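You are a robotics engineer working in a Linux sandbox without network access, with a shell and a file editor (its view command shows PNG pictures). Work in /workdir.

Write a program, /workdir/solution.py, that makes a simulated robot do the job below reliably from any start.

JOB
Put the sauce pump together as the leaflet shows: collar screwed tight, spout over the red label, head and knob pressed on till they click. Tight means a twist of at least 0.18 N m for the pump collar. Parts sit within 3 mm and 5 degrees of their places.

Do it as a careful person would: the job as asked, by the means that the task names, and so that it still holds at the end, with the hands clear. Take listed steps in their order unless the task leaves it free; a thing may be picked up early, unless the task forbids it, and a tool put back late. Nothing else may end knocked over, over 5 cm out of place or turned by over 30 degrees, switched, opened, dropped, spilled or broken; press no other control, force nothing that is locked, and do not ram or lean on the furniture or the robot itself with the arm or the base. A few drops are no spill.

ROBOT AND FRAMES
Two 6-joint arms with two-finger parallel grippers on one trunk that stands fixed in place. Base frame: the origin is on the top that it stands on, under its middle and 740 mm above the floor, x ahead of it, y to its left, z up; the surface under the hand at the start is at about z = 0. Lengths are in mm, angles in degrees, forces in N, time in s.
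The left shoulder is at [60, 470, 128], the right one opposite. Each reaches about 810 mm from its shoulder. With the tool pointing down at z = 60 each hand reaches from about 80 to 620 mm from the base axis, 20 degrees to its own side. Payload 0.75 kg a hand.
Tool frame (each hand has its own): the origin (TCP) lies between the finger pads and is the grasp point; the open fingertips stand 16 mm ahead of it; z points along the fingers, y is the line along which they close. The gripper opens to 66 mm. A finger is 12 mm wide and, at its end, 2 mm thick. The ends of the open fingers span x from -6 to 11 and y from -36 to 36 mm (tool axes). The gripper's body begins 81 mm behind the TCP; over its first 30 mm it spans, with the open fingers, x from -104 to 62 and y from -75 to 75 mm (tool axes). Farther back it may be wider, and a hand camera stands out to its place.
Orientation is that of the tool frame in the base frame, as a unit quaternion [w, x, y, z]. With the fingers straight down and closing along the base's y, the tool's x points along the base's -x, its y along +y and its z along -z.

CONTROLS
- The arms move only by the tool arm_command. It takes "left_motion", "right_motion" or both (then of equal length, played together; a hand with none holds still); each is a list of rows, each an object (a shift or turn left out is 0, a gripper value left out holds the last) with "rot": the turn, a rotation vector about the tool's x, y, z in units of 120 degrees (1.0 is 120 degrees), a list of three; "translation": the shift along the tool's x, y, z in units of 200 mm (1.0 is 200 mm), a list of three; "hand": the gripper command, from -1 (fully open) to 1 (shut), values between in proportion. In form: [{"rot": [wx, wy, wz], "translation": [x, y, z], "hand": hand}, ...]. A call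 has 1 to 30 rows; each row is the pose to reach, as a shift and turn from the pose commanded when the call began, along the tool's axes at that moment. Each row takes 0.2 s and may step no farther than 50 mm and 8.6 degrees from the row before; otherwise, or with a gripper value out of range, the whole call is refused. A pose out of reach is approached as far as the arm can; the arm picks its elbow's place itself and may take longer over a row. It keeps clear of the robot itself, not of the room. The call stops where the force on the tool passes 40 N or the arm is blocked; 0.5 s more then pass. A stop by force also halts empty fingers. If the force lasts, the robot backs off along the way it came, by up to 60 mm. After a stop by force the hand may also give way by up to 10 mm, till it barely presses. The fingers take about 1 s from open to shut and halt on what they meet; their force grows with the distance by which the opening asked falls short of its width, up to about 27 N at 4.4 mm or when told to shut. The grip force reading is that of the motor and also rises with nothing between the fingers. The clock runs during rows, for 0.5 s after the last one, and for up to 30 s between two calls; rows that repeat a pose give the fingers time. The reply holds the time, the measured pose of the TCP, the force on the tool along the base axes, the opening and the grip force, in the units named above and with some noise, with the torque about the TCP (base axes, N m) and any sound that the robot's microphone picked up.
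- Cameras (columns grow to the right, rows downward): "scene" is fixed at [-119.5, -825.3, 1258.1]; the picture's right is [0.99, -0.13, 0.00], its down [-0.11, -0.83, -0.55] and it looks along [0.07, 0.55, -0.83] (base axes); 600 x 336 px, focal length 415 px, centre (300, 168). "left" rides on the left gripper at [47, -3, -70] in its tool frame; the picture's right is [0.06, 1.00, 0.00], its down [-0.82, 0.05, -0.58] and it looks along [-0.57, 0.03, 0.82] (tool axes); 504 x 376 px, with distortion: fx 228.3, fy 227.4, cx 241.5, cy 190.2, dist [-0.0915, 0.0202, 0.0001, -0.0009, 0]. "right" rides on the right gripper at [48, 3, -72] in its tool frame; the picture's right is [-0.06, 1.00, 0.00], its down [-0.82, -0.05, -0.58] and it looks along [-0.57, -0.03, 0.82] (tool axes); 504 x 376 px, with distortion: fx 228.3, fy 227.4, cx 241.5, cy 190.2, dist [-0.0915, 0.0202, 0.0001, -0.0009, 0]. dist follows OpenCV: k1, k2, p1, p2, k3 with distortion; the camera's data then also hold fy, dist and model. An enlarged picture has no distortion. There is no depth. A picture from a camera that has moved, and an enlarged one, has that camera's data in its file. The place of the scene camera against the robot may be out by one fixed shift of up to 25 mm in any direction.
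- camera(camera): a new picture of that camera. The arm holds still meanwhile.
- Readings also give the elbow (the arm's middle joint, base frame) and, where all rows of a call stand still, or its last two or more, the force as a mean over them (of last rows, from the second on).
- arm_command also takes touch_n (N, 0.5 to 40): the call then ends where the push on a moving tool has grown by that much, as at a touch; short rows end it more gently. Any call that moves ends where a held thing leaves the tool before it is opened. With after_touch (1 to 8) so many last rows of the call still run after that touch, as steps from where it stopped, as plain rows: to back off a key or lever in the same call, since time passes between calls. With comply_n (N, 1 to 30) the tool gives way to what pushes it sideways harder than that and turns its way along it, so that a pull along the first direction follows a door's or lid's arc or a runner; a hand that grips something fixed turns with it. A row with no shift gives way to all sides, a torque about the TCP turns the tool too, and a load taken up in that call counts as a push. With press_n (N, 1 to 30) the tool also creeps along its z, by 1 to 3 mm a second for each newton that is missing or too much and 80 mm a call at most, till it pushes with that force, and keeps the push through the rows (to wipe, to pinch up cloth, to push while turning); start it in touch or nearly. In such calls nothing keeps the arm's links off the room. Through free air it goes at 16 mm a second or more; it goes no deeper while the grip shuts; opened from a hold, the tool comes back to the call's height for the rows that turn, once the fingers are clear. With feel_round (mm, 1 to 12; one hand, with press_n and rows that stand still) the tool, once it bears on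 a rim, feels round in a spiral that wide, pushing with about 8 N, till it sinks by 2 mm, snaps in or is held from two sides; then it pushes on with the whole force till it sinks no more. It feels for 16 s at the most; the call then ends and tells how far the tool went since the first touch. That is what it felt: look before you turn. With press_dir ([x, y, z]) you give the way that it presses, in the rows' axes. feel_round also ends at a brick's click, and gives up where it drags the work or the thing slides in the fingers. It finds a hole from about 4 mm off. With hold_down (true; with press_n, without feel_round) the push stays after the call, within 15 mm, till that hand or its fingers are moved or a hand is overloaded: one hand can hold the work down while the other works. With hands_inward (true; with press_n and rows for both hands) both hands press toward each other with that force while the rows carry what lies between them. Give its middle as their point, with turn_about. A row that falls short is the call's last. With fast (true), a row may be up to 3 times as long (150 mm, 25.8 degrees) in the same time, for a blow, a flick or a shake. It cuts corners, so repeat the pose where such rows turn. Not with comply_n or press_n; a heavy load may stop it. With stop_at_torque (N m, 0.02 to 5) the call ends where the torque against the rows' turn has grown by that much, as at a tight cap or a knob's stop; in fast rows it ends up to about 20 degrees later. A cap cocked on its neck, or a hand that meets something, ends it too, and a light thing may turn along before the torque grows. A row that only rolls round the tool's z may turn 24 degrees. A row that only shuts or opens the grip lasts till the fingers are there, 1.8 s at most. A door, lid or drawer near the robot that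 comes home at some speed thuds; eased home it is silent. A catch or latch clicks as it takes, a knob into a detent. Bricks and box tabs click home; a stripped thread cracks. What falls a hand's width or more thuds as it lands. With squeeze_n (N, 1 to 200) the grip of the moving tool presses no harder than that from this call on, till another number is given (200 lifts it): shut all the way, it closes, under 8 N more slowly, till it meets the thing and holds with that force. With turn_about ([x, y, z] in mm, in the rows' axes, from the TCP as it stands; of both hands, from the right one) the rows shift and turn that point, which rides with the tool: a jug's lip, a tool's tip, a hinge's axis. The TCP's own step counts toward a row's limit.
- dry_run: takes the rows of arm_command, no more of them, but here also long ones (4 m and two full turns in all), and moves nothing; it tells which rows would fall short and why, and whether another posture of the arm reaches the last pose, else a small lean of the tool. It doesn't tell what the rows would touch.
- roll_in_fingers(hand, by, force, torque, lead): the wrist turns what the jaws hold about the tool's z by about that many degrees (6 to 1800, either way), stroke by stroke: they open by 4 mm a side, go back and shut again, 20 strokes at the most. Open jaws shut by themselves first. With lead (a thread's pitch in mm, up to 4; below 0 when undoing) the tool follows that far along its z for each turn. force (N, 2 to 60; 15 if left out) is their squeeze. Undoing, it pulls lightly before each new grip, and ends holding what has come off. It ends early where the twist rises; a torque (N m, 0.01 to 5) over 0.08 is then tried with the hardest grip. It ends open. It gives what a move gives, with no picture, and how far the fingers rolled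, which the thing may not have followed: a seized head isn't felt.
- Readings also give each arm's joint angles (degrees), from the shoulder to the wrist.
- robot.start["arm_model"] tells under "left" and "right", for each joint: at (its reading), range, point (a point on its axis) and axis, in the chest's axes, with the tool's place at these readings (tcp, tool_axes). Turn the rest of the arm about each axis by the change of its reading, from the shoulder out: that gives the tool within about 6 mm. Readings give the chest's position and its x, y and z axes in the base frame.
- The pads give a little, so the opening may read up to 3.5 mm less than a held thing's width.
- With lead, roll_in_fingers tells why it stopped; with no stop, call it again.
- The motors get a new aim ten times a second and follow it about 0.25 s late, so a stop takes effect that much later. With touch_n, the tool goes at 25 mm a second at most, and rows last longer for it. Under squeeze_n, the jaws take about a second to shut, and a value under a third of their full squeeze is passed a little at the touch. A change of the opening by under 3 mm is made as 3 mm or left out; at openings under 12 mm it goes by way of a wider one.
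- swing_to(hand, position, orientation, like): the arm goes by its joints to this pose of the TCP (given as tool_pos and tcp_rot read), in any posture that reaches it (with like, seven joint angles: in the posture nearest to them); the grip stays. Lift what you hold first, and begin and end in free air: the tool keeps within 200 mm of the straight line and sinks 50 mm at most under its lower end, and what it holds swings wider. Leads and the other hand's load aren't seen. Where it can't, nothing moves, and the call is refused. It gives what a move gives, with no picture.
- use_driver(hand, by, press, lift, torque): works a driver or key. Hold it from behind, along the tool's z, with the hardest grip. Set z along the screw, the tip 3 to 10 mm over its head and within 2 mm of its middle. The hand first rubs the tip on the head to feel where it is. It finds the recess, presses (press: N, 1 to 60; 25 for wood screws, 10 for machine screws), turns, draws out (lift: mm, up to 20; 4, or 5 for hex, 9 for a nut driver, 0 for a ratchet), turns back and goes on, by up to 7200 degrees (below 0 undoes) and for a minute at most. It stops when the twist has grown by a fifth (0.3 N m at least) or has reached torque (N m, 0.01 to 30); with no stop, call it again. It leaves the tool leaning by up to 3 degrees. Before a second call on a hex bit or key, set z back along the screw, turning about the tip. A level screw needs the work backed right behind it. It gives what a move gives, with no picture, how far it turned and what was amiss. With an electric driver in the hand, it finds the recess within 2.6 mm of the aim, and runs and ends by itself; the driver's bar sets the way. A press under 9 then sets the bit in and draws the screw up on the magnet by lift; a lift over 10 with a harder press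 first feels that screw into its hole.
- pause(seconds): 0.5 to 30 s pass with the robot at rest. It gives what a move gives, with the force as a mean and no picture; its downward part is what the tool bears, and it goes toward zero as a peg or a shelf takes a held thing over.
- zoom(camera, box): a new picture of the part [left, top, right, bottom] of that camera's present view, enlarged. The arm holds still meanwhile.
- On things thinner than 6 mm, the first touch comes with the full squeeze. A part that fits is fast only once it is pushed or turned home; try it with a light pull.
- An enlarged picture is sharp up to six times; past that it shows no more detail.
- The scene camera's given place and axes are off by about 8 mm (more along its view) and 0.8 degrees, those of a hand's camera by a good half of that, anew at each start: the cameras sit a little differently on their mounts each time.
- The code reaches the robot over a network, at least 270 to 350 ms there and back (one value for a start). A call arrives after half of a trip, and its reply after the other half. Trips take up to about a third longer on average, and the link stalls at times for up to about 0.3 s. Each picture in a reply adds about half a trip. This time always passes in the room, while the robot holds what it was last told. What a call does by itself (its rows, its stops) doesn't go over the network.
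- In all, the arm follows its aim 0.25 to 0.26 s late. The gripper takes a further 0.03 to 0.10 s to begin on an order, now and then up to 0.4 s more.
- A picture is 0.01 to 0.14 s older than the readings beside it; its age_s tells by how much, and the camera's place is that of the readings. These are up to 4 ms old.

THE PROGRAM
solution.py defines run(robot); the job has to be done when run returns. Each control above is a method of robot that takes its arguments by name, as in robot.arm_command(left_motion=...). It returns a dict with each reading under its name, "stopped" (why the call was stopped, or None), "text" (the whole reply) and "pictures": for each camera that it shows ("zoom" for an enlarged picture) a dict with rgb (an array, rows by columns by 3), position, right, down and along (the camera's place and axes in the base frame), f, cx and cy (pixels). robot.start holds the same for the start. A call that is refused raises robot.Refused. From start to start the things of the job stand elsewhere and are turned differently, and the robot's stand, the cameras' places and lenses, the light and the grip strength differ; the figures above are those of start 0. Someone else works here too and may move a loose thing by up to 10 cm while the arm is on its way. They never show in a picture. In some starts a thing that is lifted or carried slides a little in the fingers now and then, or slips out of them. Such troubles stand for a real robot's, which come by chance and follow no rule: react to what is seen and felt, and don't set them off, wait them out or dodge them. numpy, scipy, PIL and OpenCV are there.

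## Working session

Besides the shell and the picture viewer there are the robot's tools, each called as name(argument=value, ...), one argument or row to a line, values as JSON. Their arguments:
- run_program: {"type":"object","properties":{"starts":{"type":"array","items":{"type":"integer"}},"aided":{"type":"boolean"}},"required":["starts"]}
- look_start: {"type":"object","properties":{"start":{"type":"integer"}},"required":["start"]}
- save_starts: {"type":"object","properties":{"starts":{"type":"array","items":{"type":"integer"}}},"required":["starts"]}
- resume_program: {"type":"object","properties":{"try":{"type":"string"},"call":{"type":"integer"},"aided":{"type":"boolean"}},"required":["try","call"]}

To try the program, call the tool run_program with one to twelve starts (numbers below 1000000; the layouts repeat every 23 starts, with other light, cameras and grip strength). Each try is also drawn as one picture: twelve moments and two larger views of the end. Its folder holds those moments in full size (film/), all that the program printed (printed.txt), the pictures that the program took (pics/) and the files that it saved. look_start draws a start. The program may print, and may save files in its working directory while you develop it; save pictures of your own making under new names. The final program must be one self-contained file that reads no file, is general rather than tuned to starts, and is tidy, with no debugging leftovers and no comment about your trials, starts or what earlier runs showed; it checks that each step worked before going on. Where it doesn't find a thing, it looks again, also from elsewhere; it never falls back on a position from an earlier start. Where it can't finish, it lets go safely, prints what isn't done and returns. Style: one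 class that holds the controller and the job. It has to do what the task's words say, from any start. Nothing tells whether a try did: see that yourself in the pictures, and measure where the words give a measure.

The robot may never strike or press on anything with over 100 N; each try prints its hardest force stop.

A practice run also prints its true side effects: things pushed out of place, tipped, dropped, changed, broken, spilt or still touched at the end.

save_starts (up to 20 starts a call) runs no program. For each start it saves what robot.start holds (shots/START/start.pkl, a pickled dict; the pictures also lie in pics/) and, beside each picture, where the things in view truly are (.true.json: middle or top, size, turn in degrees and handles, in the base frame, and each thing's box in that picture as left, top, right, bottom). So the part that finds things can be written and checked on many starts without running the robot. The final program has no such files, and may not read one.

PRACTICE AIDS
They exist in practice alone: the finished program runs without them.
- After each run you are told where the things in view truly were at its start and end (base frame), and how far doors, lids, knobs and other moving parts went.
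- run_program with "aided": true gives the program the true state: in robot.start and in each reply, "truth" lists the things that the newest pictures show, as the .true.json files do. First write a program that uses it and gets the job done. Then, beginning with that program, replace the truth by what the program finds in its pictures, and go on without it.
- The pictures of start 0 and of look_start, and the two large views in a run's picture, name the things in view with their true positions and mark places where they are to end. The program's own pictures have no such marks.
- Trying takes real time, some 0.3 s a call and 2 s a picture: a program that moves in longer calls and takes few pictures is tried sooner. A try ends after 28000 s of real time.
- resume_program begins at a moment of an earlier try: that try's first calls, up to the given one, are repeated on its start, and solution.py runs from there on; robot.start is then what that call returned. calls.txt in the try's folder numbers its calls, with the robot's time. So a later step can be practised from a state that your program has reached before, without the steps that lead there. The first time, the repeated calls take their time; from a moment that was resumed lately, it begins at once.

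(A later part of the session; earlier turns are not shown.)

```bash
cd /workdir && cat src/m_motion.py
```

```text
# ---------------------------------------------------------------- the controller and the job

HANDS = ('left', 'right')
TILE = 220
TILES = [np.array([x, y, 0.0]) for x in range(-220, 500, TILE) for y in range(-440, 500, TILE) if -760 < x - y < 760 and y - x < 500]
SPOTS = np.array([spot for spot in itertools.product(range(-340, 560, 20), range(-540, 560, 20), [0.0])
                  if on_table(np.array(spot))])
SCENE_ERRORS = np.r_[[15] * 3, [0.8] * 3]
LOG = open('log.txt', 'w', buffering=1)  # dev
HOME = np.array([0.0, -19, 91, 0, 109, 0])
HOVER = 55
SURE, FOUND, CERTAIN = 0.33, 0.42, 0.58
SEARCH_ORDER = ('knob', 'ring', 'collar', 'lid', 'cylinder', 'head', 'piston', 'spring', 'ball')
GLIMPSE = {'ball': 0.23, 'spring': 0.4}
PITCH = 3.0
TIGHT = 0.36
ON_BOARD = ('ball', 'ring', 'head')
INSIDE = ('ball', 'spring')
CLICKING = ('head', 'knob')
SINKING = ('cylinder', 'spring', 'piston')
LEANS = (0, 15, -15, 30, -30, 45, -45, 60, -60, 75, -75, 90, -90)


class Trouble(Exception):
    """A step has not worked; lost names a thing whose place is no longer known."""

    def __init__(self, what, lost=None):
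        super().__init__(what)
        self.lost = lost


def other(hand):
    return HANDS[hand == 'left']


def folded(q):
    return np.r_[q[0], HOME[1:5], q[5]]


def camera_pose(picture):
    T = shift(picture['position'])
    axes = np.array([picture['right'], picture['down'], picture['along']]).T
    T[:3, :3] = Rotation.from_matrix(axes).as_matrix()
    return T


def read_pose(reply, hand):
    T = shift(reply[hand + '_tool_pos'])
    T[:3, :3] = Rotation.from_quat(np.roll(reply[hand + '_tcp_rot'], -1)).as_matrix()
    return T


class PumpJob:
    note = note2 = stage = lambda *args: None  # dev
    def __init__(self, robot):
        self.robot = robot
        start = robot.start
        self.lenses = {name: start['pictures'][name] for name in (*HANDS, 'scene')}
        self.scene_error = np.zeros(6)
        self.arms = {}
        for hand in HANDS:
            model = start['arm_model'][hand]
            self.arms[hand] = SimpleNamespace(
                side=np.sign(model['axis'][0][2]), errors=np.zeros(len(ARM_ERRORS)), aim=None,
                shoulder=np.round(np.add(model['point'][1], start['chest position'])),
                mount=inv(read_pose(start, hand)) @ camera_pose(self.lenses[hand]), held=None, hold=None)
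        self.places = {}
        self.mounted = []
        self.last_seen = {}
        self.clicked, self.dropped = set(), set()
        self.step, self.trouble, self.failures = None, None, 0
        self.rng = np.random.default_rng(0)
        self.take_in(start)

    # ------------------------------------------------------------ moving

    def take_in(self, reply):
        self.reply = reply
        if re.search('heard:.*(snap|click)', reply.get('text', '')):
            self.clicked.add(self.step)
        for hand, arm in self.arms.items():
            arm.q = joints_for(arm, read_pose(reply, hand))
            arm.gap = reply[hand + '_finger_gap']
        return reply

    def whim(self):
        """A factor that varies the choice among options the more, the more often the step has failed."""
        return np.exp(self.rng.normal() * 0.12 * min(self.failures, 4))

    def tool(self, hand):
        arm = self.arms[hand]
        return true_pose(arm, arm.q, arm.errors)

    def command(self, hand, rows, **options):
        return self.take_in(self.robot.arm_command(**{hand + '_motion': rows}, **options))

    def aim_for(self, hand, q, lead):
        """The pose to command so that the soft, rubbing joints stand at q."""
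        arm = self.arms[hand]
        return link_poses(arm, q - GIVE * joint_loads(arm, q) + lead)[-1]

    def play(self, hand, aims, touching=False, **options):
        """Commands these poses, one a row. Tells whether nothing stopped the arm.

        Rows count from the pose last commanded, which in free air is best told from where the arm is."""
        arm = self.arms[hand]
        if not touching or arm.aim is None:
            arm.aim = self.aim_for(hand, arm.q, 0)
        aims = [T for A, B in zip([arm.aim, *aims], aims) for T in stages(A, B, 48, 8.3)]
        for first in range(0, len(aims), 30):
            steps = inv(arm.aim) @ aims[first:first + 30]
            rows = [{'translation': (s[:3, 3] / 200).tolist(), 'rot': (rotvec_of(s) / 120).tolist()} for s in steps]
            arm.aim = arm.aim @ steps[-1]
            if self.command(hand, rows, **options)['stopped']:
                print('stopped', self.reply['stopped'], file=LOG)
                arm.aim = None
                return False
            if 'out of reach' in self.reply['text']: print('  SHORT', re.search('.*out of reach.*', self.reply['text']).group(0)[:250], file=LOG)
        return True

    def follow(self, hand, path, **options):
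        """Moves along a path of joint angles; each joint's aim leads it by its friction till the end."""
        arm = self.arms[hand]
        lead, last, aims = np.zeros(6), arm.q, []
        for q in path:
            moving = np.abs(q - last) > 0.03
            lead = np.where(moving, np.sign(q - last) * friction_at(arm, q), lead)
            last = np.where(moving, q, last)
            aims.append(self.aim_for(hand, q, lead))
        return self.play(hand, aims + aims[-1:] * 2 + [self.aim_for(hand, path[-1], 0)], **options)

    def joint_path(self, hand, a, b, pace=38):
        """Joint angles from a to b, so close that each is a row's step from the last."""
        arm = self.arms[hand]
        tools = [link_poses(arm, a + (b - a) * share)[-1] for share in np.linspace(0, 1, 9)]
        steps = np.array([gap_between(*pair) for pair in zip(tools, tools[1:])])
        count = int(8 * max(norm(steps[:, :3], axis=1).max() / pace, norm(steps[:, 3:], axis=1).max() / 6.5)) + 1
        return [a + (b - a) * (k + 1) / count for k in range(count)]

    def glide(self, hand, T, pace=10, **options):
        """Moves the tool straight to T, by pace mm a row."""
        path = stages(self.tool(hand), T, pace, min(pace / 2, 6.5))
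        return self.follow(hand, [readings_for(self.arms[hand], P) for P in path], **options)

    def settle(self, hand, T, **options):
        """Shakes the friction out of the joints, so that the tool comes to rest at T."""
        arm = self.arms[hand]
        q = readings_for(arm, T)
        band = friction_at(arm, q) * [1, 1, -1, 1, 1, 1]
        swings = np.repeat(np.linspace(1.5, 0.5, 10) * (-1) ** np.arange(10), 2)
        return self.play(hand, [self.aim_for(hand, q, band * s) for s in (*swings, 0)], **options)

    def set_gap(self, hand, gap, **options):
        self.command(hand, [{'hand': 1 - 2 * min(gap, OPENING) / OPENING}], **options)

    def poses(self):
        """Where all the known things are, whether they stand or are held."""
        return {**self.places, **{arm.held: self.tool(hand) @ arm.hold for hand, arm in self.arms.items() if arm.held}}

    def obstacles(self, *but):
        return [(ROBOT, np.eye(4))] + [(PARTS[name].bulk, T) for name, T in self.places.items() if name not in but]

    def room(self, hand, q, obstacles, gap=None, load=None, enough=30, beside=HOME):
        """The clearance of an arm at joint angles q, with a load of points in its tool's axes.

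        beside are the joint angles of the other arm."""
        arm, second = self.arms[hand], self.arms[other(hand)]
        T = true_pose(arm, q, arm.errors)
        balls = moved_balls(T, hand_balls(arm.gap if gap is None else gap))
        if load is not None:
            balls = np.vstack([balls, np.c_[apply(T, load), np.zeros(len(load))]])
        own = arm_balls(arm, q)
        others = np.vstack([arm_balls(second, beside),
                            moved_balls(link_poses(second, beside)[-1], hand_balls(OPENING))])
        whole = np.vstack([balls, own])
        return min(clearance(whole, obstacles, enough), apart(whole, others), apart(balls, own[-2:]))

    def load(self, hand):
        arm = self.arms[hand]
        return apply(arm.hold, PARTS[arm.held].hull) if arm.held else None

    @staticmethod
    def detours(start, goal):
        """Lists of postures to pass on the way between two, the plain ones first."""
        raised = [np.maximum(q - [0, 22, 0, 0, 0, 0], LOWEST) for q in (start, goal)]
        yield from ([], raised[:1], raised[1:], raised, [raised[0], folded(start), folded(goal), raised[1]])
        rng = np.random.default_rng(0)
        for k in range(600):
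            size = np.array([1, 1.5, 1.5, 1, 1.5, 0]) * (8 + k / 25)
            yield [np.clip(start + (goal - start) * share + rng.normal(size=6) * size - [0, 10, 0, 0, 0, 0], LOWEST, HIGHEST)
                   for share in np.sort(rng.uniform(size=1 + k % 2))]

    def allowed(self, hand, path):
        """Whether the robot's own guard lets an arm go along this path of joint angles."""
        arm = self.arms[hand]
        rows, last = [], np.zeros(3)
        for q in path[::-(len(path) // 30 + 1)][::-1]:
            step = inv(self.aim_for(hand, arm.q, 0)) @ self.aim_for(hand, q, 0)
            short = rotvec_of(step)
            last = min(short, short - 360 * unit(short), key=lambda way: norm(way - last))
            rows.append({'translation': (step[:3, 3] / 200).tolist(), 'rot': (last / 120).tolist()})
        try:
            text = self.robot.dry_run(**{hand + '_motion': rows})['text']
            if 'short' in text: print('  dry', text[:200], file=LOG)
            return "robot's body" not in text
        except self.robot.Refused:
            print('  dry refused', file=LOG)
            return True

    def way_through(self, hand, stops):
        stops = [self.arms[hand].q, *stops]
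        return [q for a, b in zip(stops, stops[1:]) for q in self.joint_path(hand, a, b)]

    def reaches(self, hand, *poses):
        """Whether the robot's own guard lets the tool come from above to these poses, with some room to spare."""
        arm = self.arms[hand]
        self.rest(other(hand))
        inward = shift(8 * unit((arm.shoulder - poses[-1][:3, 3]) * [1, 1, 0]) - 5 * Z)
        goals = [readings_for(arm, T) for T in (*poses, inward @ poses[-1])]
        return self.allowed(hand, self.way_through(hand, [folded(arm.q), folded(goals[0]), *goals]))

    def travel(self, hand, goal):
        """Takes an arm through free air to these joint angles."""
        start = self.arms[hand].q
        room = functools.partial(self.room, hand, obstacles=self.obstacles(), load=self.load(hand), enough=45,
                                 beside=self.arms[other(hand)].q)
        first, last = room(start), room(goal)
        best, most, refusals = None, -12, 0
        for vias in self.detours(start, goal):
            path = self.way_through(hand, [*vias, goal])
            spare = np.inf
            for k in np.random.default_rng(0).permutation(len(path)):
                spare = min(spare, room(path[k]) - min(34, first + 4 * k, last + 4 * (len(path) - 1 - k)) + 0.01)
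                if spare < most:
                    break
            if spare > most and self.allowed(hand, path):
                best, most = path, spare
            refusals += spare > most
            if most >= -2 or refusals > 30:
                break
        if not best:
            raise Trouble(f'the {hand} arm has no free way')
        if not self.follow(hand, best):
            raise Trouble(f'the {hand} arm was stopped on its way')

    def rest(self, hand):
        if np.abs(self.arms[hand].q - HOME).max() > 5:
            self.travel(hand, HOME)

    def go(self, hand, T):
        self.rest(other(hand))
        self.travel(hand, readings_for(self.arms[hand], T))

    def slide(self, hand, T, pace=10, **options):
        if not self.glide(hand, T, pace, **options):
            raise Trouble(f'the {hand} hand was stopped')

    def steer(self, hand, T, within=0.9):
        """Brings the tool to rest at T, as nearly as some tries allow."""
        seq = []  # dev
        for attempt in range(14):
            miss = norm(gap_between(self.tool(hand), T)[:3] * [1, 1, 0.4])
            seq.append(round(float(miss), 1))  # dev
            if miss < within * max(1, attempt / 6):
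                break
            if attempt > 1 and miss > 6 or not self.settle(hand, T):
                print('  steer', hand, within, seq, file=LOG)
                raise Trouble(f'the {hand} hand does not get to its place')
        print('  steer', hand, within, seq, file=LOG)

    def swivel(self, hand, axis, T, angle, **options):
        """Takes the tool by an angle round the upright through a point, so that it ends at T."""
        count = int(abs(angle) / 6.5) + 1
        path = [nudged(T, np.r_[0, 0, 0, 0, 0, angle * ((k + 1) / count - 1)], axis) for k in range(count)]
        return self.follow(hand, [readings_for(self.arms[hand], P) for P in path], **options)

    def back_off(self, hand, gap):
        self.set_gap(hand, gap)
        self.slide(hand, self.tool(hand) @ shift(-40 * Z))
```

```bash
cd /workdir && cat src/p_handling.py src/o_planning.py
```

```text
    # ------------------------------------------------------------ handling

    def see(self, hand, name, doubt):
        """Sees anew where a loose part is, thought to be about so far from its known place."""
        fit = self.examine_loose(hand, name, self.places[name], doubt)
        if fit.belief < SURE:
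            raise Trouble(f'the {name} is not where it was', name)
        self.places[name] = fit.pose

    def move_pump(self, step, about):
        for name in ('crock', *self.mounted):
            self.places[name] = nudged(self.places[name], step, about)

    def see_pump(self, hand, name):
        """Sees anew where a part of the pump is; the rest moves with it."""
        T = self.places[name]
        top = shift(apply(T, Z * PARTS[name].hull[:, 2].max()))
        fit = self.examine(hand, name, T, spread_in(top, [2.5, 2.5, 0.7], [0.4, 0.4, 1.5], T))
        if fit.score < SURE:
            raise Trouble(f'the {name} is not where it was', 'crock')
        self.move_pump(gap_between(top, fit.pose @ inv(T) @ top) * [1, 1, 0, 0, 0, name in ('crock', 'lid')], top[:3, 3])

    def see_hold(self, hand):
        """Sees how the part lies in the fingers; tells how far its foot was from where it was thought."""
        arm, tool = self.arms[hand], self.tool(hand)
        if arm.gap < 4:
            raise Trouble(f'the {arm.held} has slipped out')
        T = tool @ arm.hold
        turns = np.array([1, 2, 1.5]) * (arm.held != 'ball')
        fit = self.examine(hand, arm.held, T, spread_in(tool @ shift(PAD), [1, 0.4, 0.7], turns, T),
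                           spread_in(tool @ shift(PAD), [4, 1, 4], 3 * turns, T))
        before = arm.hold
        if fit.score > 0.25:
            arm.hold = inv(self.tool(hand)) @ fit.pose
        return norm((arm.hold - before)[:3, 3])

    def hover(self, name, grip):
        """Takes the open hand to over a part and looks at it. Tells whether the grip is still good."""
        self.places[name] = grip.part
        self.go(grip.hand, grip.part @ grip.pose @ shift(-HOVER * Z))
        self.set_gap(grip.hand, OPENING)
        self.see(grip.hand, name, 4)
        T = self.places[name] @ grip.pose
        return (norm(gap_between(grip.part @ grip.pose, T)) < 2.5
                or self.ease_of_taking(grip.hand, name, T, grip.gap, grip.width) > 0.5 * grip.taking)

    def take(self, name, grip):
        """Picks up a part over which the hand hovers."""
        hand, arm = grip.hand, self.arms[grip.hand]
        self.slide(hand, self.places[name] @ grip.pose @ shift(-25 * Z))
        self.see(hand, name, 1.5)
        self.set_gap(hand, grip.gap)
        T = self.places[name] @ grip.pose
        self.steer(hand, T @ shift(-25 * Z), 2)
        if not self.glide(hand, T, 5) or norm(gap_between(self.tool(hand), T)[:3]) > 8:
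            self.slide(hand, T @ shift(-HOVER * Z))
            raise Trouble(f'something is in the way to the {name}', name)
        self.steer(hand, T, 1.5 if grip.gap > grip.width + 10 else 2.5)
        print('at grip', gap_between(self.tool(hand), T), file=LOG)
        self.set_gap(hand, 0)
        print('gap', arm.gap, grip.width, self.reply[hand + '_gripper_force'], file=LOG)
        if not -4 < arm.gap - grip.width < 2:
            self.back_off(hand, grip.gap)
            raise Trouble(f'the fingers missed the {name}')
        arm.held, arm.hold = name, inv(self.tool(hand)) @ self.places.pop(name)
        arm.hold = shift(-Y * apply(arm.hold @ grip.pose, PAD)[1]) @ arm.hold
        self.slide(hand, shift(HOVER * Z) @ self.tool(hand))
        self.see_hold(hand)

    def set_down(self, hand):
        """Sets the held part down on a clear spot."""
        arm = self.arms[hand]
        name = arm.held
        worth, T = self.resting_place(hand, name, arm.hold, round(arm.gap) + 2, self.clear_spots(name))
        if worth <= 0:
            raise Trouble(f'there is no place to set the {name} down')
        print('set down', name, T[:3, 3], T[2, 2], worth, file=LOG)
        self.go(hand, shift(HOVER * Z) @ T @ inv(arm.hold))
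        self.see_hold(hand)
        there = T @ inv(arm.hold)
        self.slide(hand, shift(8 * Z) @ there, 5)
        self.steer(hand, shift(8 * Z) @ there, 1.5)
        self.glide(hand, shift(-2 * Z) @ there, 2, touching=True)
        self.places[name], arm.held = T, None
        self.slide(hand, self.tool(hand), touching=True)
        self.back_off(hand, arm.gap + 12)

    def fetch(self, name):
        """Picks a part up with the hand that is to put it in, and tells that hand.

        A part that lies badly for that is first set down elsewhere."""
        for _ in range(7):
            direct = self.choose_grip(name)
            grip = direct or self.choose_grip_to_shift(name)
            if not grip:
                raise Trouble(f'no hand can take the {name} where it lies', name)
            print('grip', name, grip.hand, grip.kind[:3], grip.gap, round(grip.worth, 2), '' if direct else 'SHIFT', file=LOG)
            if self.hover(name, grip):
                self.take(name, grip)
                if direct:
                    return grip.hand
                self.set_down(grip.hand)
        raise Trouble(f'no grip on the {name} holds good')

    def offer(self, hand):
        """Brings the held part to just over its mate; tells the tool's pose with the part seated."""
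        arm = self.arms[hand]
        name, thing = arm.held, PARTS[arm.held]
        rise = thing.entry - thing.seat
        spin = max(self.spins(name), key=lambda spin: self.ease_of_putting(hand, name, arm.hold, spin, arm.gap))

        def over(height):
            return shift(Z * height) @ self.seat(name) @ turn(Z * spin) @ inv(arm.hold)

        clear = max(rise, self.places[thing.mate][2, 3] + PARTS[thing.mate].hull[:, 2].max() - thing.seat) + 20
        self.go(hand, self.outlook(hand, thing.mate, over(clear)))
        self.see_hold(hand)
        self.see_pump(hand, thing.mate)
        self.go(hand, over(clear))
        self.see_hold(hand)
        for _ in range(3):
            self.slide(hand, over(rise + 7))
            self.steer(hand, over(rise + 7))
            if self.see_hold(hand) < 1.2:
                break
        self.slide(hand, over(rise + 3), 2)
        self.steer(hand, over(rise + 3), 1.2)
        return over(0)

    def put(self, hand):
        """Puts the held part on its mate and lets go. One that sticks part way is left there, never pulled."""
        arm = self.arms[hand]
        name, thing = arm.held, PARTS[arm.held]
        T = self.offer(hand)
        rise, end = thing.entry - thing.seat, thing.loose - thing.seat
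        lowest = self.depth_of_putting(name, T, round(arm.gap)) if thing.mate == 'cylinder' or name in SINKING else end
        bottom = lowest - thing.push * (lowest == end)

        def stands():
            return (self.tool(hand) @ arm.hold)[2, 3] - thing.seat

        height = max(rise + 3, bottom + 1)
        while height > bottom:
            height = max(bottom, height - (6 if rise - height < 24 or height < lowest + 20 else 15))
            there = shift(Z * height) @ T
            self.glide(hand, there, 3, touching=True)
            for _ in range(3):
                if stands() > 3 + max(height, lowest):
                    self.settle(hand, there, touching=True)
            self.note2(hand, there, f'h{height:.0f}')
            if stands() > 7 + max(height, lowest):
                break
        self.see_hold(hand)
        if stands() > max(thing.safe - thing.seat, (lowest + 3) * (name in INSIDE)):
            self.slide(hand, shift(Z * (rise + 25)) @ T, 5, touching=True)
            raise Trouble(f'the {name} would not go in')
        self.mount(name, self.tool(hand) @ arm.hold)
        arm.held = None
        self.slide(hand, self.tool(hand), touching=True)
        self.back_off(hand, arm.gap + (8 if name == 'ball' else 12))

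    def spin_of(self, T):
        """How far an upright part at T is turned from the crock."""
        return wrap(heading(T[:3, 0]) - heading(self.places['crock'][:3, 0]))

    def press(self, name):
        """Presses a part straight down with the fingertips, harder and harder, till it clicks or is home."""
        height, gap = PARTS[name].face
        top = apply(self.places[name], Z * height)
        options = [(self.ease_at_pump(hand, T, gap) * (1 - abs(lean) / 60) * self.whim(), hand, T)
                   for lean in LEANS[:5] for hand in HANDS for facing in range(0, 360, 30)
                   for T in [tool_pose(top, facing, lean) @ shift([-3.7 - 5 * np.sign(lean), 0, -16])]]
        worth, hand, T = max(options, key=lambda option: option[0])
        if worth <= 0:
            raise Trouble(f'no hand reaches the {name}')
        self.go(hand, shift(35 * Z) @ T)
        self.set_gap(hand, OPENING)
        self.see_pump(hand, name)
        aim = T = shift(apply(self.places[name], Z * height) - top) @ T
        home = T[2, 3] + PARTS[name].seat - self.places[name][2, 3]
        self.set_gap(hand, gap)
        self.slide(hand, shift(6 * Z) @ T, 5)
        self.steer(hand, shift(6 * Z) @ T, 1.2)
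        self.clicked.discard(name)
        trim = np.zeros(6)
        while name not in self.clicked:
            lag, high = gap_between(aim, self.tool(hand)), self.tool(hand)[2, 3] - home
            if high < -4 or lag[2] > (45 if high > 3.5 - 2 * self.failures or name in CLICKING else 16):
                break
            trim = np.clip(trim - 0.6 * lag * [1, 1, 0, 1, 1, 0], -8, 8)
            aim = shift(-3 * Z) @ aim
            moved = self.glide(hand, nudged(aim, trim), 3, touching=True)
            self.note2(hand, aim, f'press {aim[2, 3] - home:.0f}')
            if not moved:
                break
        self.places[name][2, 3] = PARTS[name].seat + max(0, self.tool(hand)[2, 3] - home)
        self.slide(hand, shift(30 * Z) @ T, 5, touching=True)

    def screw(self):
        """Screws the collar down, stroke by stroke, till it is tight."""
        hand, grip, stroke = self.plan_stroke('collar', 16 * Z, [0], OPENING, -360)
        print('screw', hand, stroke, angle_between(-Z, grip[:3, 2]), file=LOG)
        self.go(hand, shift(35 * Z) @ self.places['collar'] @ grip)
        self.set_gap(hand, OPENING)
        self.see_pump(hand, 'collar')
        start = self.places['collar']
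        self.slide(hand, start @ grip, 5)
        count = int(-stroke / 50) + 1
        stalled = False
        turned = 0  # dev
        for _ in range(int(-1500 / stroke) + 5):
            self.steer(hand, start @ grip, 1.2)
            self.set_gap(hand, 0)
            for angle in np.linspace(0, stroke, count + 1)[1:]:
                T = start @ shift(Z * (angle * PITCH / 360 - 3)) @ turn(Z * angle) @ grip
                free = self.swivel(hand, start[:3, 3], T, stroke / count, touching=True, stop_at_torque=0.25)
                self.note2(hand, T, f'a{angle:.0f} {turned - angle:.0f}')
                if not free:
                    break
            twist = 0 if free else -self.reply[hand + '_wrist_torque'][2]
            angle = wrap(heading(self.tool(hand)[:3, 1]) - heading((start @ grip)[:3, 1]) - angle) + angle
            start[2, 3] = max(start[2, 3] + angle * PITCH / 360, PARTS['collar'].seat)
            turned -= angle  # dev
            if twist > TIGHT or stalled and not free and angle > -25:
                return self.back_off(hand, OPENING)
            stalled = not free
            self.set_gap(hand, OPENING)
            self.swivel(hand, start[:3, 3], start @ grip, -angle)
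        self.back_off(hand, OPENING)
        raise Trouble('the collar does not come tight')

    def point_spout(self):
        """Turns the head by its spout till that points over the label."""
        for _ in range(6):
            hand = self.look_closely('head', 'lid', leans=(-20, 0))
            self.see_pump(hand, 'lid')
            T = self.places['head']
            fit = self.examine(hand, 'head', T, spread_in(T, 0.7, [0.4, 0.4, 4], T))
            if fit.score < SURE:
                raise Trouble('the head is not where it was')
            start = self.places['head'] = shift([*fit.pose[:2, 3], T[2, 3]]) @ turn(Z * heading(fit.pose[:3, 0]))
            angle = -self.spin_of(start)
            print('spout off', angle, file=LOG)
            if abs(angle) < 2:
                return
            hand, grip, stroke = self.plan_stroke('head', apply(SPOUT.frame, 35 * Z), [90, -90], 30, angle)
            self.go(hand, shift(40 * Z) @ start @ grip)
            self.set_gap(hand, 30)
            self.slide(hand, start @ grip, 5)
            self.set_gap(hand, 0)
            self.places['head'] = start @ turn(Z * stroke)
            self.swivel(hand, start[:3, 3], self.places['head'] @ grip, stroke)
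            self.steer(hand, self.places['head'] @ grip)
            self.back_off(hand, 30)
        raise Trouble('the spout would not stay over the label')

    # ------------------------------------------------------------ planning

    def seat(self, name):
        """The pose in which a part is to end."""
        thing = PARTS[name]
        top = apply(self.places[thing.mate], Z * PARTS[thing.mate].hull[:, 2].max())
        return shift([*top[:2], thing.seat]) @ turn(Z * heading(self.places['crock'][:3, 0]))

    def ease(self, hand, poses):
        """Up to 1: how well an arm reaches these tool poses, one after the other; 0 or less if it doesn't."""
        postures = np.array([readings_for(self.arms[hand], T) for T in poses])
        if np.ptp(postures, axis=0).max() > 60:
            return 0
        return min(1, min(map(joint_margin, postures)) / 15) * (1 - np.abs(postures[0, [3, 5]]).sum() / 2500)

    def free(self, hand, T, obstacles, gap, enough, load=None):
        """From 0 to 1: the share of the room wanted that the arm has with its tool at T."""
        room = self.room(hand, readings_for(self.arms[hand], T), obstacles, gap, load, enough)
        return np.clip(room / enough + 1e-6, 0, 1)

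    def ease_of_taking(self, hand, name, T, gap, width):
        """How well the fingers, open by gap, get round a part of that width, and hold nothing else when they shut."""
        if T[2, 2] > -0.3 or apply(T, hand_balls(gap)[:, :3])[:, 2].min() < 0.5:
            return 0
        hover = T @ shift(-HOVER * Z)
        ease = self.ease(hand, [T, hover, shift(HOVER * Z) @ T])
        if ease <= 0 or self.free(hand, T, self.obstacles(), gap, 0.5) < 1:
            return 0
        for shut, obstacles in ((width - 2, self.obstacles(name)), (width + 5, self.obstacles())):
            if distances(apply(T, hand_balls(shut)[:, :3]), obstacles, 2).min() < 1.5:
                return 0
        return (ease * self.free(hand, shift(9 * Z) @ T, self.obstacles(name), gap, 9)
                * self.free(hand, hover, self.obstacles(), OPENING, 10))

    def ease_at_pump(self, hand, T, gap, rise=0):
        ease = self.ease(hand, [T, shift(Z * (rise + 30)) @ T])
        if ease <= 0 or self.free(hand, T, self.obstacles(*STEPS[1:]), gap, 1.5) < 1:
            return 0
        return ease * self.free(hand, T, self.obstacles('crock', *self.mounted), gap, 25) ** 0.5

    def depth_of_putting(self, name, T, gap):
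        """How far above its seat, where the tool is at T, a part must be let go to keep the fingers off the rest."""
        thing = PARTS[name]
        balls = moved_balls(T, np.vstack([hand_balls(gap + wider) for wider in (0, 4, 8, 12)]))
        pump = [(PARTS[n].shape, self.places[n]) for n in self.mounted]
        heights = np.arange(thing.loose, max(thing.entry, thing.loose + 10), 1.5) - thing.seat
        return next((high for high in heights if clearance(balls + [0, 0, high, 0], pump, 5) > 4), heights[-1])

    def ease_of_putting(self, hand, name, hold, spin, gap):
        """How well a part that lies so in the tool's axes can be put in, turned by spin from its seat."""
        thing = PARTS[name]
        T = self.seat(name) @ turn(Z * spin) @ inv(hold)
        lifted = max(thing.loose, thing.entry - 20) if name in SINKING else thing.loose
        awry = abs(wrap(spin)) / 180 * (thing.period == 360)
        ease = self.ease_at_pump(hand, shift(Z * (lifted - thing.seat)) @ T, gap, thing.entry - lifted)
        return ease * (1 - 0.2 * awry ** 0.3)

    @staticmethod
    def spins(name):
        return range(0, 360, 180 if name == 'lid' else 15)

    def grips_on(self, name):
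        """All ways of holding a part where it rests, the likeliest first; pose is the tool's in the part's axes."""
        thing, T = PARTS[name], self.places[name]
        grips = []
        for end in (T, T @ shift(2 * thing.middle) @ turn(180 * X))[:1 + (name == 'spring')]:
            for (rank, (height, width, *frame)), lean, shallow, spare, azimuth in itertools.product(
                    enumerate(thing.holds), range(-165, 181, 15), (0, 3.5), (20, 10), range(0, 360, 15)):
                pose = functools.reduce(np.matmul, [*frame, grip_pose(azimuth, lean, height, shallow)])
                down, slant = -(end[2, :3] @ pose[:3, 2]), angle_between(-Z, pose[:3, 2])
                if down > 0.3:
                    promise = (1 - min(slant, 120) / 200) * down ** 0.15 * 0.9 ** rank * (1 - shallow / 15) * (spare / 20) ** 0.3
                    if name in SINKING:
                        promise *= min(1, 0.3 + abs(lean + 29) / 40) / (1 + (lean > 45))
                    grips.append(SimpleNamespace(
                        promise=promise * self.whim() ** 0.5, part=end, pose=pose, width=width, slant=slant,
                        gap=min(width + spare, OPENING), kind=(lean, height, shallow, azimuth * bool(thing.period))))
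        return sorted(grips, key=lambda grip: -grip.promise)

    def choose_grip(self, name):
        """The hand and grip that can best take a part and put it in; none if there is no such grip."""
        def putting(hand, grip):
            if name in SINKING and grip.pose[2, 3] < 30 or grip.slant > 95:
                return 0
            return max(self.ease_of_putting(hand, name, inv(grip.pose), spin, grip.width + 10) for spin in self.spins(name))

        return self.best_grip(name, putting)

    def clear_spots(self, name):
        """Some places near the crock, with nothing known or seen about them, where a part can be set down."""
        if name == 'ball':
            return apply(self.places['board'], PERCHES[:1])
        view, crock = self.look('scene'), self.places['crock'][:3, 3]
        explain(view, self.known_bodies(view, None), norm(crock - view.pose[:3, 3]) / view.f)
        cells = cells_of(view, SPOTS)
        room = np.minimum(view.calm[cells] + 20, distances(SPOTS + 10 * Z, self.obstacles(name), 100))
        room *= view.unknown[cells] & in_frame(view, project(view, SPOTS))
        spots = SPOTS[room > PARTS[name].radius + 10]
        worth = room[room > PARTS[name].radius + 10] - norm(spots - crock, axis=1) / 4
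        return spots[distinct(worth, spots, 70, 5)]

    def resting_place(self, hand, name, hold, width, spots):
        """How well, and in what pose, a part that lies so in the tool's axes can be set down on one of the spots."""
        thing = PARTS[name]
        spins = [0] if thing.period else np.array([90, -90]) - heading(inv(hold)[:3, 1])
        best = (0, None)
        for rest, spin in itertools.product(thing.rests + thing.fallen, spins):
            promise = 0.6 + 0.4 * rest[2, 2]
            for (rank, spot), yaw in itertools.product(enumerate(spots), range(0, 360, 45)):
                if 0.8 * promise * 0.95 ** rank > best[0]:
                    T = shift(spot) @ turn(Z * yaw) @ rest @ turn(Z * spin)
                    ease = self.ease_of_taking(hand, name, shift(3 * Z) @ T @ inv(hold), width + 10, width)
                    worth = promise * 0.95 ** rank * ease
                    best = max(best, (worth * self.whim(), T), key=lambda option: option[0])
        return best

    def choose_grip_to_shift(self, name):
        """The hand and grip that can best set a part down elsewhere, as nearly upright as may be."""
        spots = self.clear_spots(name)
        return self.best_grip(name, lambda hand, grip: self.resting_place(hand, name, inv(grip.pose), grip.width, spots)[0])

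    def best_grip(self, name, use):
        """The hand and grip that can best take a part, where use rates from 0 to 1 what they can then do with it."""
        best, least, uses = None, 0.02, {}
        for grip, hand in itertools.product(self.grips_on(name), HANDS):
            if 0.88 * grip.promise < least:
                break
            T = grip.part @ grip.pose
            taking = self.ease_of_taking(hand, name, T, grip.gap, grip.width)
            if grip.promise * taking > least:
                if (hand, grip.kind) not in uses:
                    uses[hand, grip.kind] = use(hand, grip)
                worth = grip.promise * taking * uses[hand, grip.kind]
                if worth > least and self.reaches(hand, T @ shift(-HOVER * Z), T, shift(HOVER * Z) @ T, T):
                    best, least = SimpleNamespace(**vars(grip), hand=hand, taking=taking, worth=worth), worth
        return best

    def outlook(self, hand, name, T):
        """A free pose of the tool near T from which its camera sees a part well, past the one that it holds."""
        scale = max(1, PARTS[self.arms[hand].held].radius / 50) if self.arms[hand].held else 1
        options = [(0, T)]
        for step in itertools.product((0, 25, 50, 100, -25, -50, -100, -160), (0, -30, 30, -70, 70), (0, 50)):
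            step = scale * apply(turn(Z * (heading(T[:3, 1]) - 90)), step)
            there = shift(step) @ T
            if self.ease(hand, [there, T]) > 0.1 and self.free(hand, there, self.obstacles(), None, 14, self.load(hand)) == 1:
                options.append((self.shown(hand, there, name) / (1 + norm(step) / 300 / scale) * self.whim(), there))
        return max(options, key=lambda option: option[0])[1]

    def plan_stroke(self, name, point, facings, gap, angle):
        """The hand, and its pose in a part's axes, that can turn the part farthest toward an angle, and how far."""
        best = (0,)
        for lean in LEANS[:7]:
            for hand, facing in itertools.product(HANDS, facings):
                grips = [turn(Z * np.sign(angle) * a) @ tool_pose(point, facing, lean) @ shift(-PAD) for a in range(0, 360, 15)]
                eases = [self.ease_at_pump(hand, self.places[name] @ grip, gap) for grip in grips] * 2 + [0]
                for first in range(1 if PARTS[name].period else 24):
                    run = min(22, next(k for k, ease in enumerate(eases[first:]) if ease < 0.3))
                    reach = min(abs(angle), 15 * (run - 1))
                    worth = reach * (1 - abs(lean) / 90) * max(eases[first], 0) ** 0.1
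                    best = max(best, (worth, hand, grips[first], reach * np.sign(angle)), key=lambda option: option[0])
            if best[0] > 0.6 * min(abs(angle), 300):
                break
        if best[0] <= 0:
            raise Trouble(f'no hand can turn the {name}')
        return best[1:]
```

```bash
cd /workdir && cut -c1-220 runs/038_start95/log.txt | head -120; python3 dev/s.py 038 | head -60
```

```text
  fit 8 board scene 0.68/0.68 605 moved [-0.1 -0.1  4.6 -0.2 -0.3  2.2] tilt 0.3 vs truth [-12.4  -1.    4.6] 0
  fit 9 board scene 0.68/0.68 612 moved [-0.  -2.1  4.5 -0.3 -0.2  0.3] tilt 0.4 vs truth [-12.2  -0.9   4.5] 0
  fit 10 board scene 0.16/0.13 356 moved [ 9.4  3.5 -3.7 -0.2 -0.2  5. ] tilt 0.3 vs truth [-328.4 -478.7   -3.7] 0
  fit 11 board scene 0.23/0.23 569 moved [15.   7.9 20.9 -3.1 -2.7  2.6] tilt 4.1 vs truth [-47.6 -39.3  20.9] 0
  fit 12 board scene 0.62/0.62 618 moved [ 48.7 -52.7   4.8  -0.3  -0.3  -0.5] tilt 0.4 vs truth [-12.4  -1.1   4.8] 0
  fit 13 board scene 0.36/0.28 527 moved [-1.4  7.4 -5.1 -0.3 -0.2  0.3] tilt 0.3 vs truth [-394.5 -384.    -5.1] 0
  fit 14 board scene 0.14/0.09 497 moved [-0.7  0.2 -0.5 -0.  -0.2  0.4] tilt 0.2 vs truth [-337.9 -390.8   -0.5] 0
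  fit 15 board scene 0.13/0.13 618 moved [-62.   23.3   1.2   1.8  -0.4  -9.4] tilt 1.8 vs truth [33.6 16.7  1.2] 0
  fit 16 board scene 0.17/0.13 365 moved [ 3.4  5.2 -6.7 -0.3 -0.  -1.5] tilt 0.3 vs truth [-327.6 -477.    -6.7] 0
  fit 17 board scene 0.14/0.12 657 moved [-47.3   9.7 -23.9  -2.2   2.4 -22.4] tilt 3.2 vs truth [ 59.2 -21.6 -23.9] 0
board [0.68 0.68 0.13 0.23 0.62 0.28 0.09 0.13 0.13 0.12]
  fit 18 mat scene 0.77/0.77 240 moved [ 0.6 -0.2 -1.3 -0.1  0.9 -0.1] tilt 0.9
  fit 19 mat scene 0.42/0.42 160 moved [ 3.6 -6.2 16.8 -0.2  0.7  3.1] tilt 0.7
  fit 20 mat scene 0.44/0.44 163 moved [-1.4 -4.6 12.3  0.3 -0.  -0.9] tilt 0.3
mat [0.77 0.42 0.44]
  fit 21 crock scene 0.80/0.80 400 moved [ 3.3  3.2  1.2 -0.1 -0.8 -2.6] tilt 0.8 vs truth [-12.   -0.4   1.2] 0
  fit 22 crock scene 0.81/0.81 400 moved [ 1.5  2.2  1.2 -0.1 -0.8 -0.9] tilt 0.8 vs truth [-11.9  -0.4   1.2] 0
  fit 23 crock scene 0.22/0.22 354 moved [-1.9  2.   0.1 -0.1 -0.1 -3.2] tilt 0.1 vs truth [436.9 138.6   0.1] 0
crock [0.8  0.81 0.22]
  fit 24 leaflet scene 0.87/0.87 146 moved [ 3.3 -9.2  7.7 -3.1 -2.4 -0.6] tilt 3.9
  fit 25 leaflet scene 0.31/0.31 131 moved [-7.8 33.8 13.3 -1.7  2.8 -8.1] tilt 3.3
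  fit 26 leaflet scene 0.27/0.27 118 moved [ 0.6  0.9 -1.4 -0.4 -0.4 -2.5] tilt 0.6
leaflet [0.87 0.31 0.27]
left [('board', 0.58, 334), ('crock', 0.76, 60)]
left [('board', 0.64, 318), ('crock', 0.68, 67)]
left [('board', 0.69, 105), ('crock', 0.64, 165)]
left [('board', 0.53, 194), ('crock', 0.58, 168)]
left [('board', 0.63, 329), ('crock', 0.77, 73)]
left [('board', 0.61, 331), ('crock', 0.73, 92)]
left [('board', 0.57, 191), ('mat', 0.7, 45), ('crock', 0.66, 136)]
left [('board', 0.61, 338)]
right [('board', 0.65, 330)]
right [('board', 0.61, 203), ('mat', 0.81, 121), ('crock', 0.68, 182)]
right [('mat', 0.86, 150), ('crock', 0.8, 44)]
right [('board', 0.59, 309), ('crock', 0.75, 78)]
right [('board', 0.62, 330)]
right [('mat', 0.92, 89), ('crock', 0.72, 121)]
right [('mat', 0.83, 122), ('crock', 0.69, 93)]
right [('board', 0.59, 78), ('crock', 0.71, 129)]
adjust [2.  3.3 1.8 0.6 1.4 1.5 1.  0.7 0.8 0.4 7.2 0.9 0.9 0.9 1.1 1.4 0.6 1.2 1.3 1.1 0.9 0.8 1.2 0.8 0.8 0.8 0.6 1.6 0.3 1.5 1.  1.7 0.9 1.1] 
 [-0.5  0.1 -0.2  0.4  0.9 -0.5 -0.   0.  -0.  -0.1 -0.1 -0.   0.1  3.2  0.8  0.  -0.3  0.   0.3  0.1 -0.2  0.2  0.   0.2 -0.6 -0.  -0.1  1.3 -0.1  0.8  0.  -0.2  0.4
 -0.2 -0.3 -0.  -0.2 -1.3 -0.1  1.   0.  -0.1 -0.2 -0.1 -0.1 -0.1 -0.2  0.2  1.3  0.1  0.   0.   0.6  0.5  0.1  0.   0.1  0.2  0.   0.   0.1  0.1  0.1]
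left [('board', 0.58, 334), ('crock', 0.76, 60)]
left [('board', 0.63, 317), ('crock', 0.68, 67)]
left [('board', 0.68, 103), ('crock', 0.64, 166)]
left [('board', 0.52, 198), ('crock', 0.6, 168)]
left [('board', 0.63, 329), ('crock', 0.77, 73)]
left [('board', 0.61, 331), ('crock', 0.74, 89)]
left [('board', 0.57, 191), ('crock', 0.65, 131)]
left [('board', 0.61, 338)]
right [('board', 0.65, 330)]
right [('board', 0.61, 203), ('mat', 0.81, 121), ('crock', 0.68, 182)]
right [('mat', 0.86, 150), ('crock', 0.8, 43)]
right [('board', 0.59, 309), ('crock', 0.75, 78)]
right [('board', 0.61, 330)]
right [('mat', 0.92, 89), ('crock', 0.73, 121)]
right [('mat', 0.83, 122), ('crock', 0.69, 93)]
right [('board', 0.63, 55), ('crock', 0.72, 129)]
adjust [1.9 3.3 1.7 0.4 1.4 1.4 1.1 0.6 0.7 0.5 1.2 1.1 0.9 0.7 0.9 1.2 1.2 1.3 1.1 0.7 0.8 1.2 0.8 0.8 0.8 0.5 1.4 0.4 1.5 1.  1.6 0.9 1.1] 
 [-0.5  0.  -0.1  0.4  0.9 -0.5 -0.   0.2  0.  -0.1 -0.1  0.   0.1  3.4  0.6 -0.2 -0.4  0.   0.1 -0.2 -0.3  0.1  0.1  0.2 -0.6 -0.  -0.1  1.3 -0.1  0.8 -0.  -0.2  0.4
 -0.2 -0.4  0.  -0.2 -1.2  0.   0.9 -0.  -0.1 -0.2 -0.1 -0.  -0.1 -0.2  0.2  1.3  0.1  0.   0.   0.6  0.5  0.   0.  -0.  -0.   0.  -0.  -0.   0.  -0. ]
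label [0.36 0.  ]
  fit 99 knob scene 0.85/0.85 124 moved [ 0.1  0.  -0.1  0.   0.  -0. ] tilt 0.0 vs truth [-3.8  1.8 -0.1] 0
  fit 100 ring scene 0.85/0.85 100 moved [-0.6 -0.4 -0.1 -0.  -0.   0. ] tilt 0.0 vs truth [-3.9  5.3 -0.1] 0
  fit 101 collar scene 0.83/0.36 218 moved [-0.4 -0.5  0.  -0.1  0.1  0. ] tilt 0.1 vs truth [-2.6  1.3  0. ] 0
  fit 102 collar scene 0.15/0.12 192 moved [ 0.3 -0.4 -0.  -0.  -0.   0. ] tilt 0.0 vs truth [335.1  75.1  -8. ] 0
  fit 103 collar scene 0.16/0.16 210 moved [-2.3  4.2  0.1  0.   0.   0. ] tilt 0.0 vs truth [154.8 -12.5  -7.9] 0
  fit 104 collar scene 0.37/0.00 42 moved [-0. -0. -0. -0. -0. -0.] tilt 0.0 vs truth [110.  413.1  -8. ] 0
  fit 105 collar scene 0.08/0.05 210 moved [ 0.2 -1.4 -0.  -0.  -0.  -0. ] tilt 0.0 vs truth [188.8  -9.7  -8. ] 0
  fit 106 collar scene 0.23/0.05 35 moved [-3.4 -8.6 -2.  -1.4  4.6  0.1] tilt 4.9 vs truth [110.6 418.2 -10. ] 0
  fit 107 lid scene 0.76/0.76 415 moved [ 0.6  0.1  0.3  0.2 -0.  -1. ] tilt 0.2 vs truth [-3.4  0.5 -0.2] 0
  fit 108 cylinder scene 0.81/0.81 251 moved [-0.6 -0.1 -0.1 -0.1  0.2  0. ] tilt 0.2 vs truth [-3.1  5.5 -0.1] 0
  fit 109 head scene 0.80/0.80 151 moved [-0.1 -0.5 -0.1 -0.  -0.  -0.3] tilt 0.0 vs truth [-4.6  5.3 -0.5] 0
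  fit 110 piston scene 0.81/0.81 124 moved [ 0.4  0.2  0.  -0.   0.  -0. ] tilt 0.0 vs truth [-6.6  5.6  0. ] 0
  fit 111 spring scene 0.15/0.08 473 moved [ 2.3 -6.9 -0.1 -0.   0.   1.1] tilt 90.0 vs truth [ 194.7 -302.2  -19.9] 0
  fit 112 spring scene 0.17/0.15 366 moved [-1.5 -0.  -0.1 -0.  -0.   1.5] tilt 90.0 vs truth [250.7 278.8 -19.8] 0
  fit 113 spring scene 0.08/0.04 506 moved [-1.3 -0.3 -0.   0.   0.  -1.6] tilt 90.0 vs truth [  43.1 -350.7  -19.8] 0
  fit 114 spring scene 0.11/0.05 506 moved [ 4.4 -1.5  0.   0.   0.  -0. ] tilt 0.0 vs truth [  19.6 -358.3    0. ] 0
  fit 115 spring scene 0.10/0.04 504 moved [ 4.9 -0.8  0.1 -0.  -0.   1. ] tilt 90.0 vs truth [  72.4 -380.8  -19.7] 0
  fit 116 spring scene 0.08/0.06 533 moved [ 3.4  0.6  0.  -0.   0.   0.5] tilt 90.0 vs truth [-131.9 -403.3  -11.7] 0
  fit 117 spring scene 0.08/0.04 510 moved [ 1.3  0.4  0.  -0.   0.   0. ] tilt 0.0 vs truth [  54.3 -414.4    0. ] 0
  fit 118 spring scene 0.04/0.02 513 moved [-1.  -0.9 -0.   0.   0.  -0.5] tilt 90.0 vs truth [  62.1 -394.3  -19.8] 0
  fit 119 ball scene 0.36/0.30 40 moved [0.2 0.7 0.  0.  0.  0. ] tilt 0.0 vs truth [-290.5 -336.5   -7.5] 0
  fit 120 ball scene 0.27/0.27 40 moved [-2.3 -0.4 -0.1  0.   0.   0. ] tilt 0.0 vs truth [ -12.5 -246.9  -15.6] 0
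  fit 121 ball scene 0.19/0.19 32 moved [1.1 0.4 0.1 0.  0.  0. ] tilt 0.0 vs truth [ 79.2 270.8 -15.4] 0
  fit 122 ball scene 0.27/0.00 24 moved [2.  0.  0.3 0.  0.  0. ] tilt 0.0 vs truth [174.8 360.2 -15.2] 0
  fit 123 ball scene 0.36/0.00 24 moved [-0.5 -0.1 -0.   0.   0.   0. ] tilt 0.0 vs truth [ 79.7 329.6 -15.5] 0
  fit 124 ball scene 0.20/0.00 24 moved [0.7 0.  0.  0.  0.  0. ] tilt 0.0 vs truth [ 19.2 370.4 -15.5] 0
  fit 125 ball scene 0.33/0.26 32 moved [-1.2  0.4 -0.   0.   0.   0. ] tilt 0.0 vs truth [ 76.2 297.1 -15.5] 0
  fit 126 ball scene 0.27/0.00 24 moved [ 2.5 -2.1 -0.2  0.   0.   0. ] tilt 0.0 vs truth [132.3 357.3 -15.7] 0
  fit 131 collar right 0.77/0.77 277 moved [-0.3  0.5 -0.2 -0.1 -0.1  0. ] tilt 0.2 vs truth [-2.9  1.7 -0.2] 0
look [100.  60.   0.] left ['spring', 'ball']
  fit 139 spring left 0.49/0.49 756 moved [-3.  -2.3  0.2 -0.  -0.3 -0. ] tilt 0.3 vs truth [-4.2  4.5  0.2] 0
  fit 140 spring left 0.25/0.16 637 moved [ 1.8  0.  -0.1  0.  -0.  -0.8] tilt 90.0 vs truth [ -5.2   1.6 -19.9] 0
  fit 141 ball left 0.35/0.35 88 moved [-0.9 -6.9  0.2  0.   0.   0. ] tilt 0.0 vs truth [-175.9   40.   -15.3] 0
  fit 142 ball left 0.38/0.38 88 moved [-7.2  2.1  0.1  0.   0.   0. ] tilt 0.0 vs truth [-176.    40.1  -15.4] 0
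  fit 147 spring left 0.45/0.45 628 moved [ 0.3 -1.3 -0.2 -0.1  0.  -0.1] tilt 0.3 vs truth [-3.9  3.1 -0.1] 0
  fit 149 spring left 0.21/0.21 724 moved [ 0.8 -0.2 -0.1  0.   0.  -0.5] tilt 90.0 vs truth [-35.4   5.5 -19.9] 0
  fit 150 spring left 0.49/0.49 670 moved [ 4.3 -0.5 -1.2 -0.   0.1  0.2] tilt 0.1 vs truth [-4.9  3.2 -1.2] 0
look [280.  80.   0.] left ['ball']
  fit 156 ball left 0.63/0.63 88 moved [ 1.5  1.8 -0.1  0.   0.   0. ] tilt 0.0 vs truth [-4.3  5.4 -0.1] 0
  fit 162 ball left 0.61/0.61 112 moved [ 0.3 -0.1 -0.2  0.   0.   0. ] tilt 0.0 vs truth [-3.9  5.4 -0.2] 0
cpu 130 mem 395
STATE 162_survey call 162
off [-40.89  54.19   0.  ] yaw -0.17620943233080766
  ERR board [205.0, 120.0, 27.0] 0 [ 35.8 -49.5   0. ] 0
  ERR lid [-206.0, -235.0, 23.0] 0 [ 37.5 -53.7  -0.2] 0
  ERR cylinder [320.0, -52.0, 64.0] 0 [ 37.7 -48.8   0. ] 0
  ERR ball [212.0, 25.0, 23.0] 0 [ 37.1 -48.8   0. ] 0
  ERR spring [46.0, 70.0, 31.0] 0 [ 37.6 -51.    0. ] 0
  ERR piston [188.0, 347.0, 43.0] 0 [ 34.3 -48.6   0. ] 0
  ERR collar [-78.0, -319.0, 21.0] 0 [ 38.  -52.5  -0.2] 0
  ERR ring [235.0, 63.0, 15.0] 0 [ 37.  -48.9   0. ] 0
  ERR head [266.0, 127.0, 28.0] 0 [ 36.3 -49.   -0.3] 0
  ERR knob [-64.0, -146.0, 9.0] 0 [ 37.1 -52.4   0. ] 0
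grip lid right (0, 21, 0) 64 0.95 
  fit 173 lid right 0.76/0.76 249 moved [ 0.9 -0.8 -0.5 -0.1  0.   0.1] tilt 0.1 vs truth [-2.5 -0.2 -0.7] 0
  fit 175 lid right 0.76/0.76 281 moved [ 0.2  0.4 -0.2 -0.1  0.   0. ] tilt 0.0 vs truth [-2.3  0.1 -0.9] 0
  steer right 2 [1.5]
  steer right 1.5 [1.6, 1.8, 0.9]
038_start70 cpu 164 mem 316 ERR cylinder [ 7.1 -2.6  0. ]; ERR collar [-8.1  1.5  0. ]; lid R (0,21,0) 64 0.98; cylinder L (15,127,0) 59 0.86; ball L (0,11.5,0) 35 0.98; spring L (0,54,0) 44 0.84; piston L (15,64,0) 34 0.88; collar R (0,15,0) 66.0 0.94; scr right -315 0.0; ring L (-15,10.5,0) 48 0.85; head L (-60,6,0) 48 0.55; sp1.7; knob R (-15,10,0) 58 0.85; knob R (-15,14,0) 58 0.75; sp1.6; END
038_start79 cpu 165 mem 366 lid R (0,21,0) 64 0.96; cylinder L (15,127,0) 59 0.86; ball L (-15,11.5,0) 35 0.88; spring L (0,54,0) 44 0.96; piston L (0,64,0) 34 0.98; collar R (0,15,0) 66.0 0.81; scr left -315 0.0; ring L (0,10.5,0) 48 0.97; head L (60,6,3.5) 38 0.33; sp-0.4; knob R (-15,10,0) 58 0.84; sp-0.3; END
038_start80 cpu 174 mem 373 lid R (-15,21,0) 64 0.86; cylinder L (0,127,0) 59 0.91; ball L (0,11.5,0) 35 0.97; spring L (0,54,0) 44 0.96; piston L (0,64,0) 34 0.96; collar R (-15,15,0) 66.0 0.84; scr left -315 0.0; ring L (0,10.5,0) 48 0.98; head L (0,18,0) 48 0.9; sp-0.5; knob R (-30,10,0) 58 0.77; knob R (-30,14,0) 58 0.7; sp-0.7; END
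038_start83 cpu 178 mem 398 lid R (-15,21,0) 64 0.86; cylinder L (15,127,0) 59 0.86; ball L (0,11.5,0) 35 0.98; spring L (0,54,0) 44 0.98; piston L (0,64,0) 34 0.98; collar R (30,15,0) 66.0 0.78; scr left -315 0.0; ring L (0,10.5,0) 48 0.98; head L (0,18,0) 48 0.9; sp0.3; knob R (-30,10,0) 58 0.77; knob R (-30,14,0) 58 0.69; sp0.2; END
038_start86 cpu 149 mem 391 ERR spring None; lid R (0,21,0) 64 0.94; 
   !! the lid is not home  @?; 
   CRASH File "solution.py", line 2175, in stage | File "solution.py", line 2146, in dump_state | _pickle.PicklingError: Can't pickle <class '<run_path>.Trouble'>: import of module '<run_path>' failed
038_start87 cpu 170 mem 371 lid R (0,21,0) 64 0.95; cylinder L (15,127,0) 59 0.87; ball L (0,11.5,0) 35 0.95; spring L (-60,54,0) 44 0.6; piston L (0,64,0) 34 0.96; collar R (0,15,0) 66.0 0.96; scr right -315 0.0; ring L (0,10.5,0) 48 0.95; head L (90,16,3.5) 21 0.29; sp-0.2; knob R (-15,10,0) 58 0.85; sp0.4; END
038_start89 cpu 182 mem 381 lid R (0,21,0) 64 0.92; cylinder L (15,127,0) 59 0.87; ball L (0,11.5,0) 35 0.89; spring L (0,54,0) 44 0.97; piston L (-75,54,0) 34 0.49; collar R (-15,15,0) 66.0 0.86; scr left -315 0.0; ring L (0,10.5,0) 48 0.91; head L (-60,6,0) 48 0.54; sp0.7; knob L (-15,10,0) 58 0.83; sp0.3; END
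038_start90 cpu 171 mem 389 lid R (0,21,0) 64 0.96; cylinder L (15,127,0) 59 0.87; ball L (0,11.5,0) 35 0.97; spring R (0,54,0) 44 0.9; piston L (0,64,0) 34 0.96; collar R (0,15,0) 66.0 0.96; scr left -315 0.0; ring L (0,10.5,0) 48 0.97; head L (75,6,0) 48 0.51; head L (90,6,0) 48 0.45; sp1.9; knob R (-15,10,0) 58 0.84; knob R (-15,14,0) 58 0.76; sp1.4; END
038_start91 cpu 155 mem 369 lid R (0,21,0) 64 0.95; cylinder L (30,127,0) 59 0.79; ball R (0,11.5,0) 35 0.97; spring R (0,54,0) 44 0.97; piston L (15,64,0) 34 0.88; collar R (0,15,0) 66.0 0.95; scr right -315 0.0; ring L (15,10.5,0) 48 0.91; head L (-60,6,0) 48 0.55; sp-0.3; knob R (-30,10,0) 58 0.77; sp-0.5; END
038_start95 cpu 132 mem 395 ERR board [ 35.8 -49.5   0. ]; ERR lid [ 37.5 -53.7  -0.2]; ERR cylinder [ 37.7 -48.8   0. ]; ERR ball [ 37.1 -48.8   0. ]; ERR spring [ 37.6 -51.    0. ]; ERR piston [ 34.3 -48.6   0. ]; ERR collar [ 38.  -52.5  -0.2]; ERR ring [ 37.  -48.9   0. ]; ERR head [ 36.3 -49.   -0.3]; ERR knob [ 37.1 -52.4   0. ]; lid R (0,21,0) 64 0.95; 
   !! the crock is not where it was  @?; 
   CRASH File "solution.py", line 2175, in stage | File "solution.py", line 2146, in dump_state | _pickle.PicklingError: Can't pickle <class '<run_path>.Trouble'>: import of module '<run_path>' failed
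```

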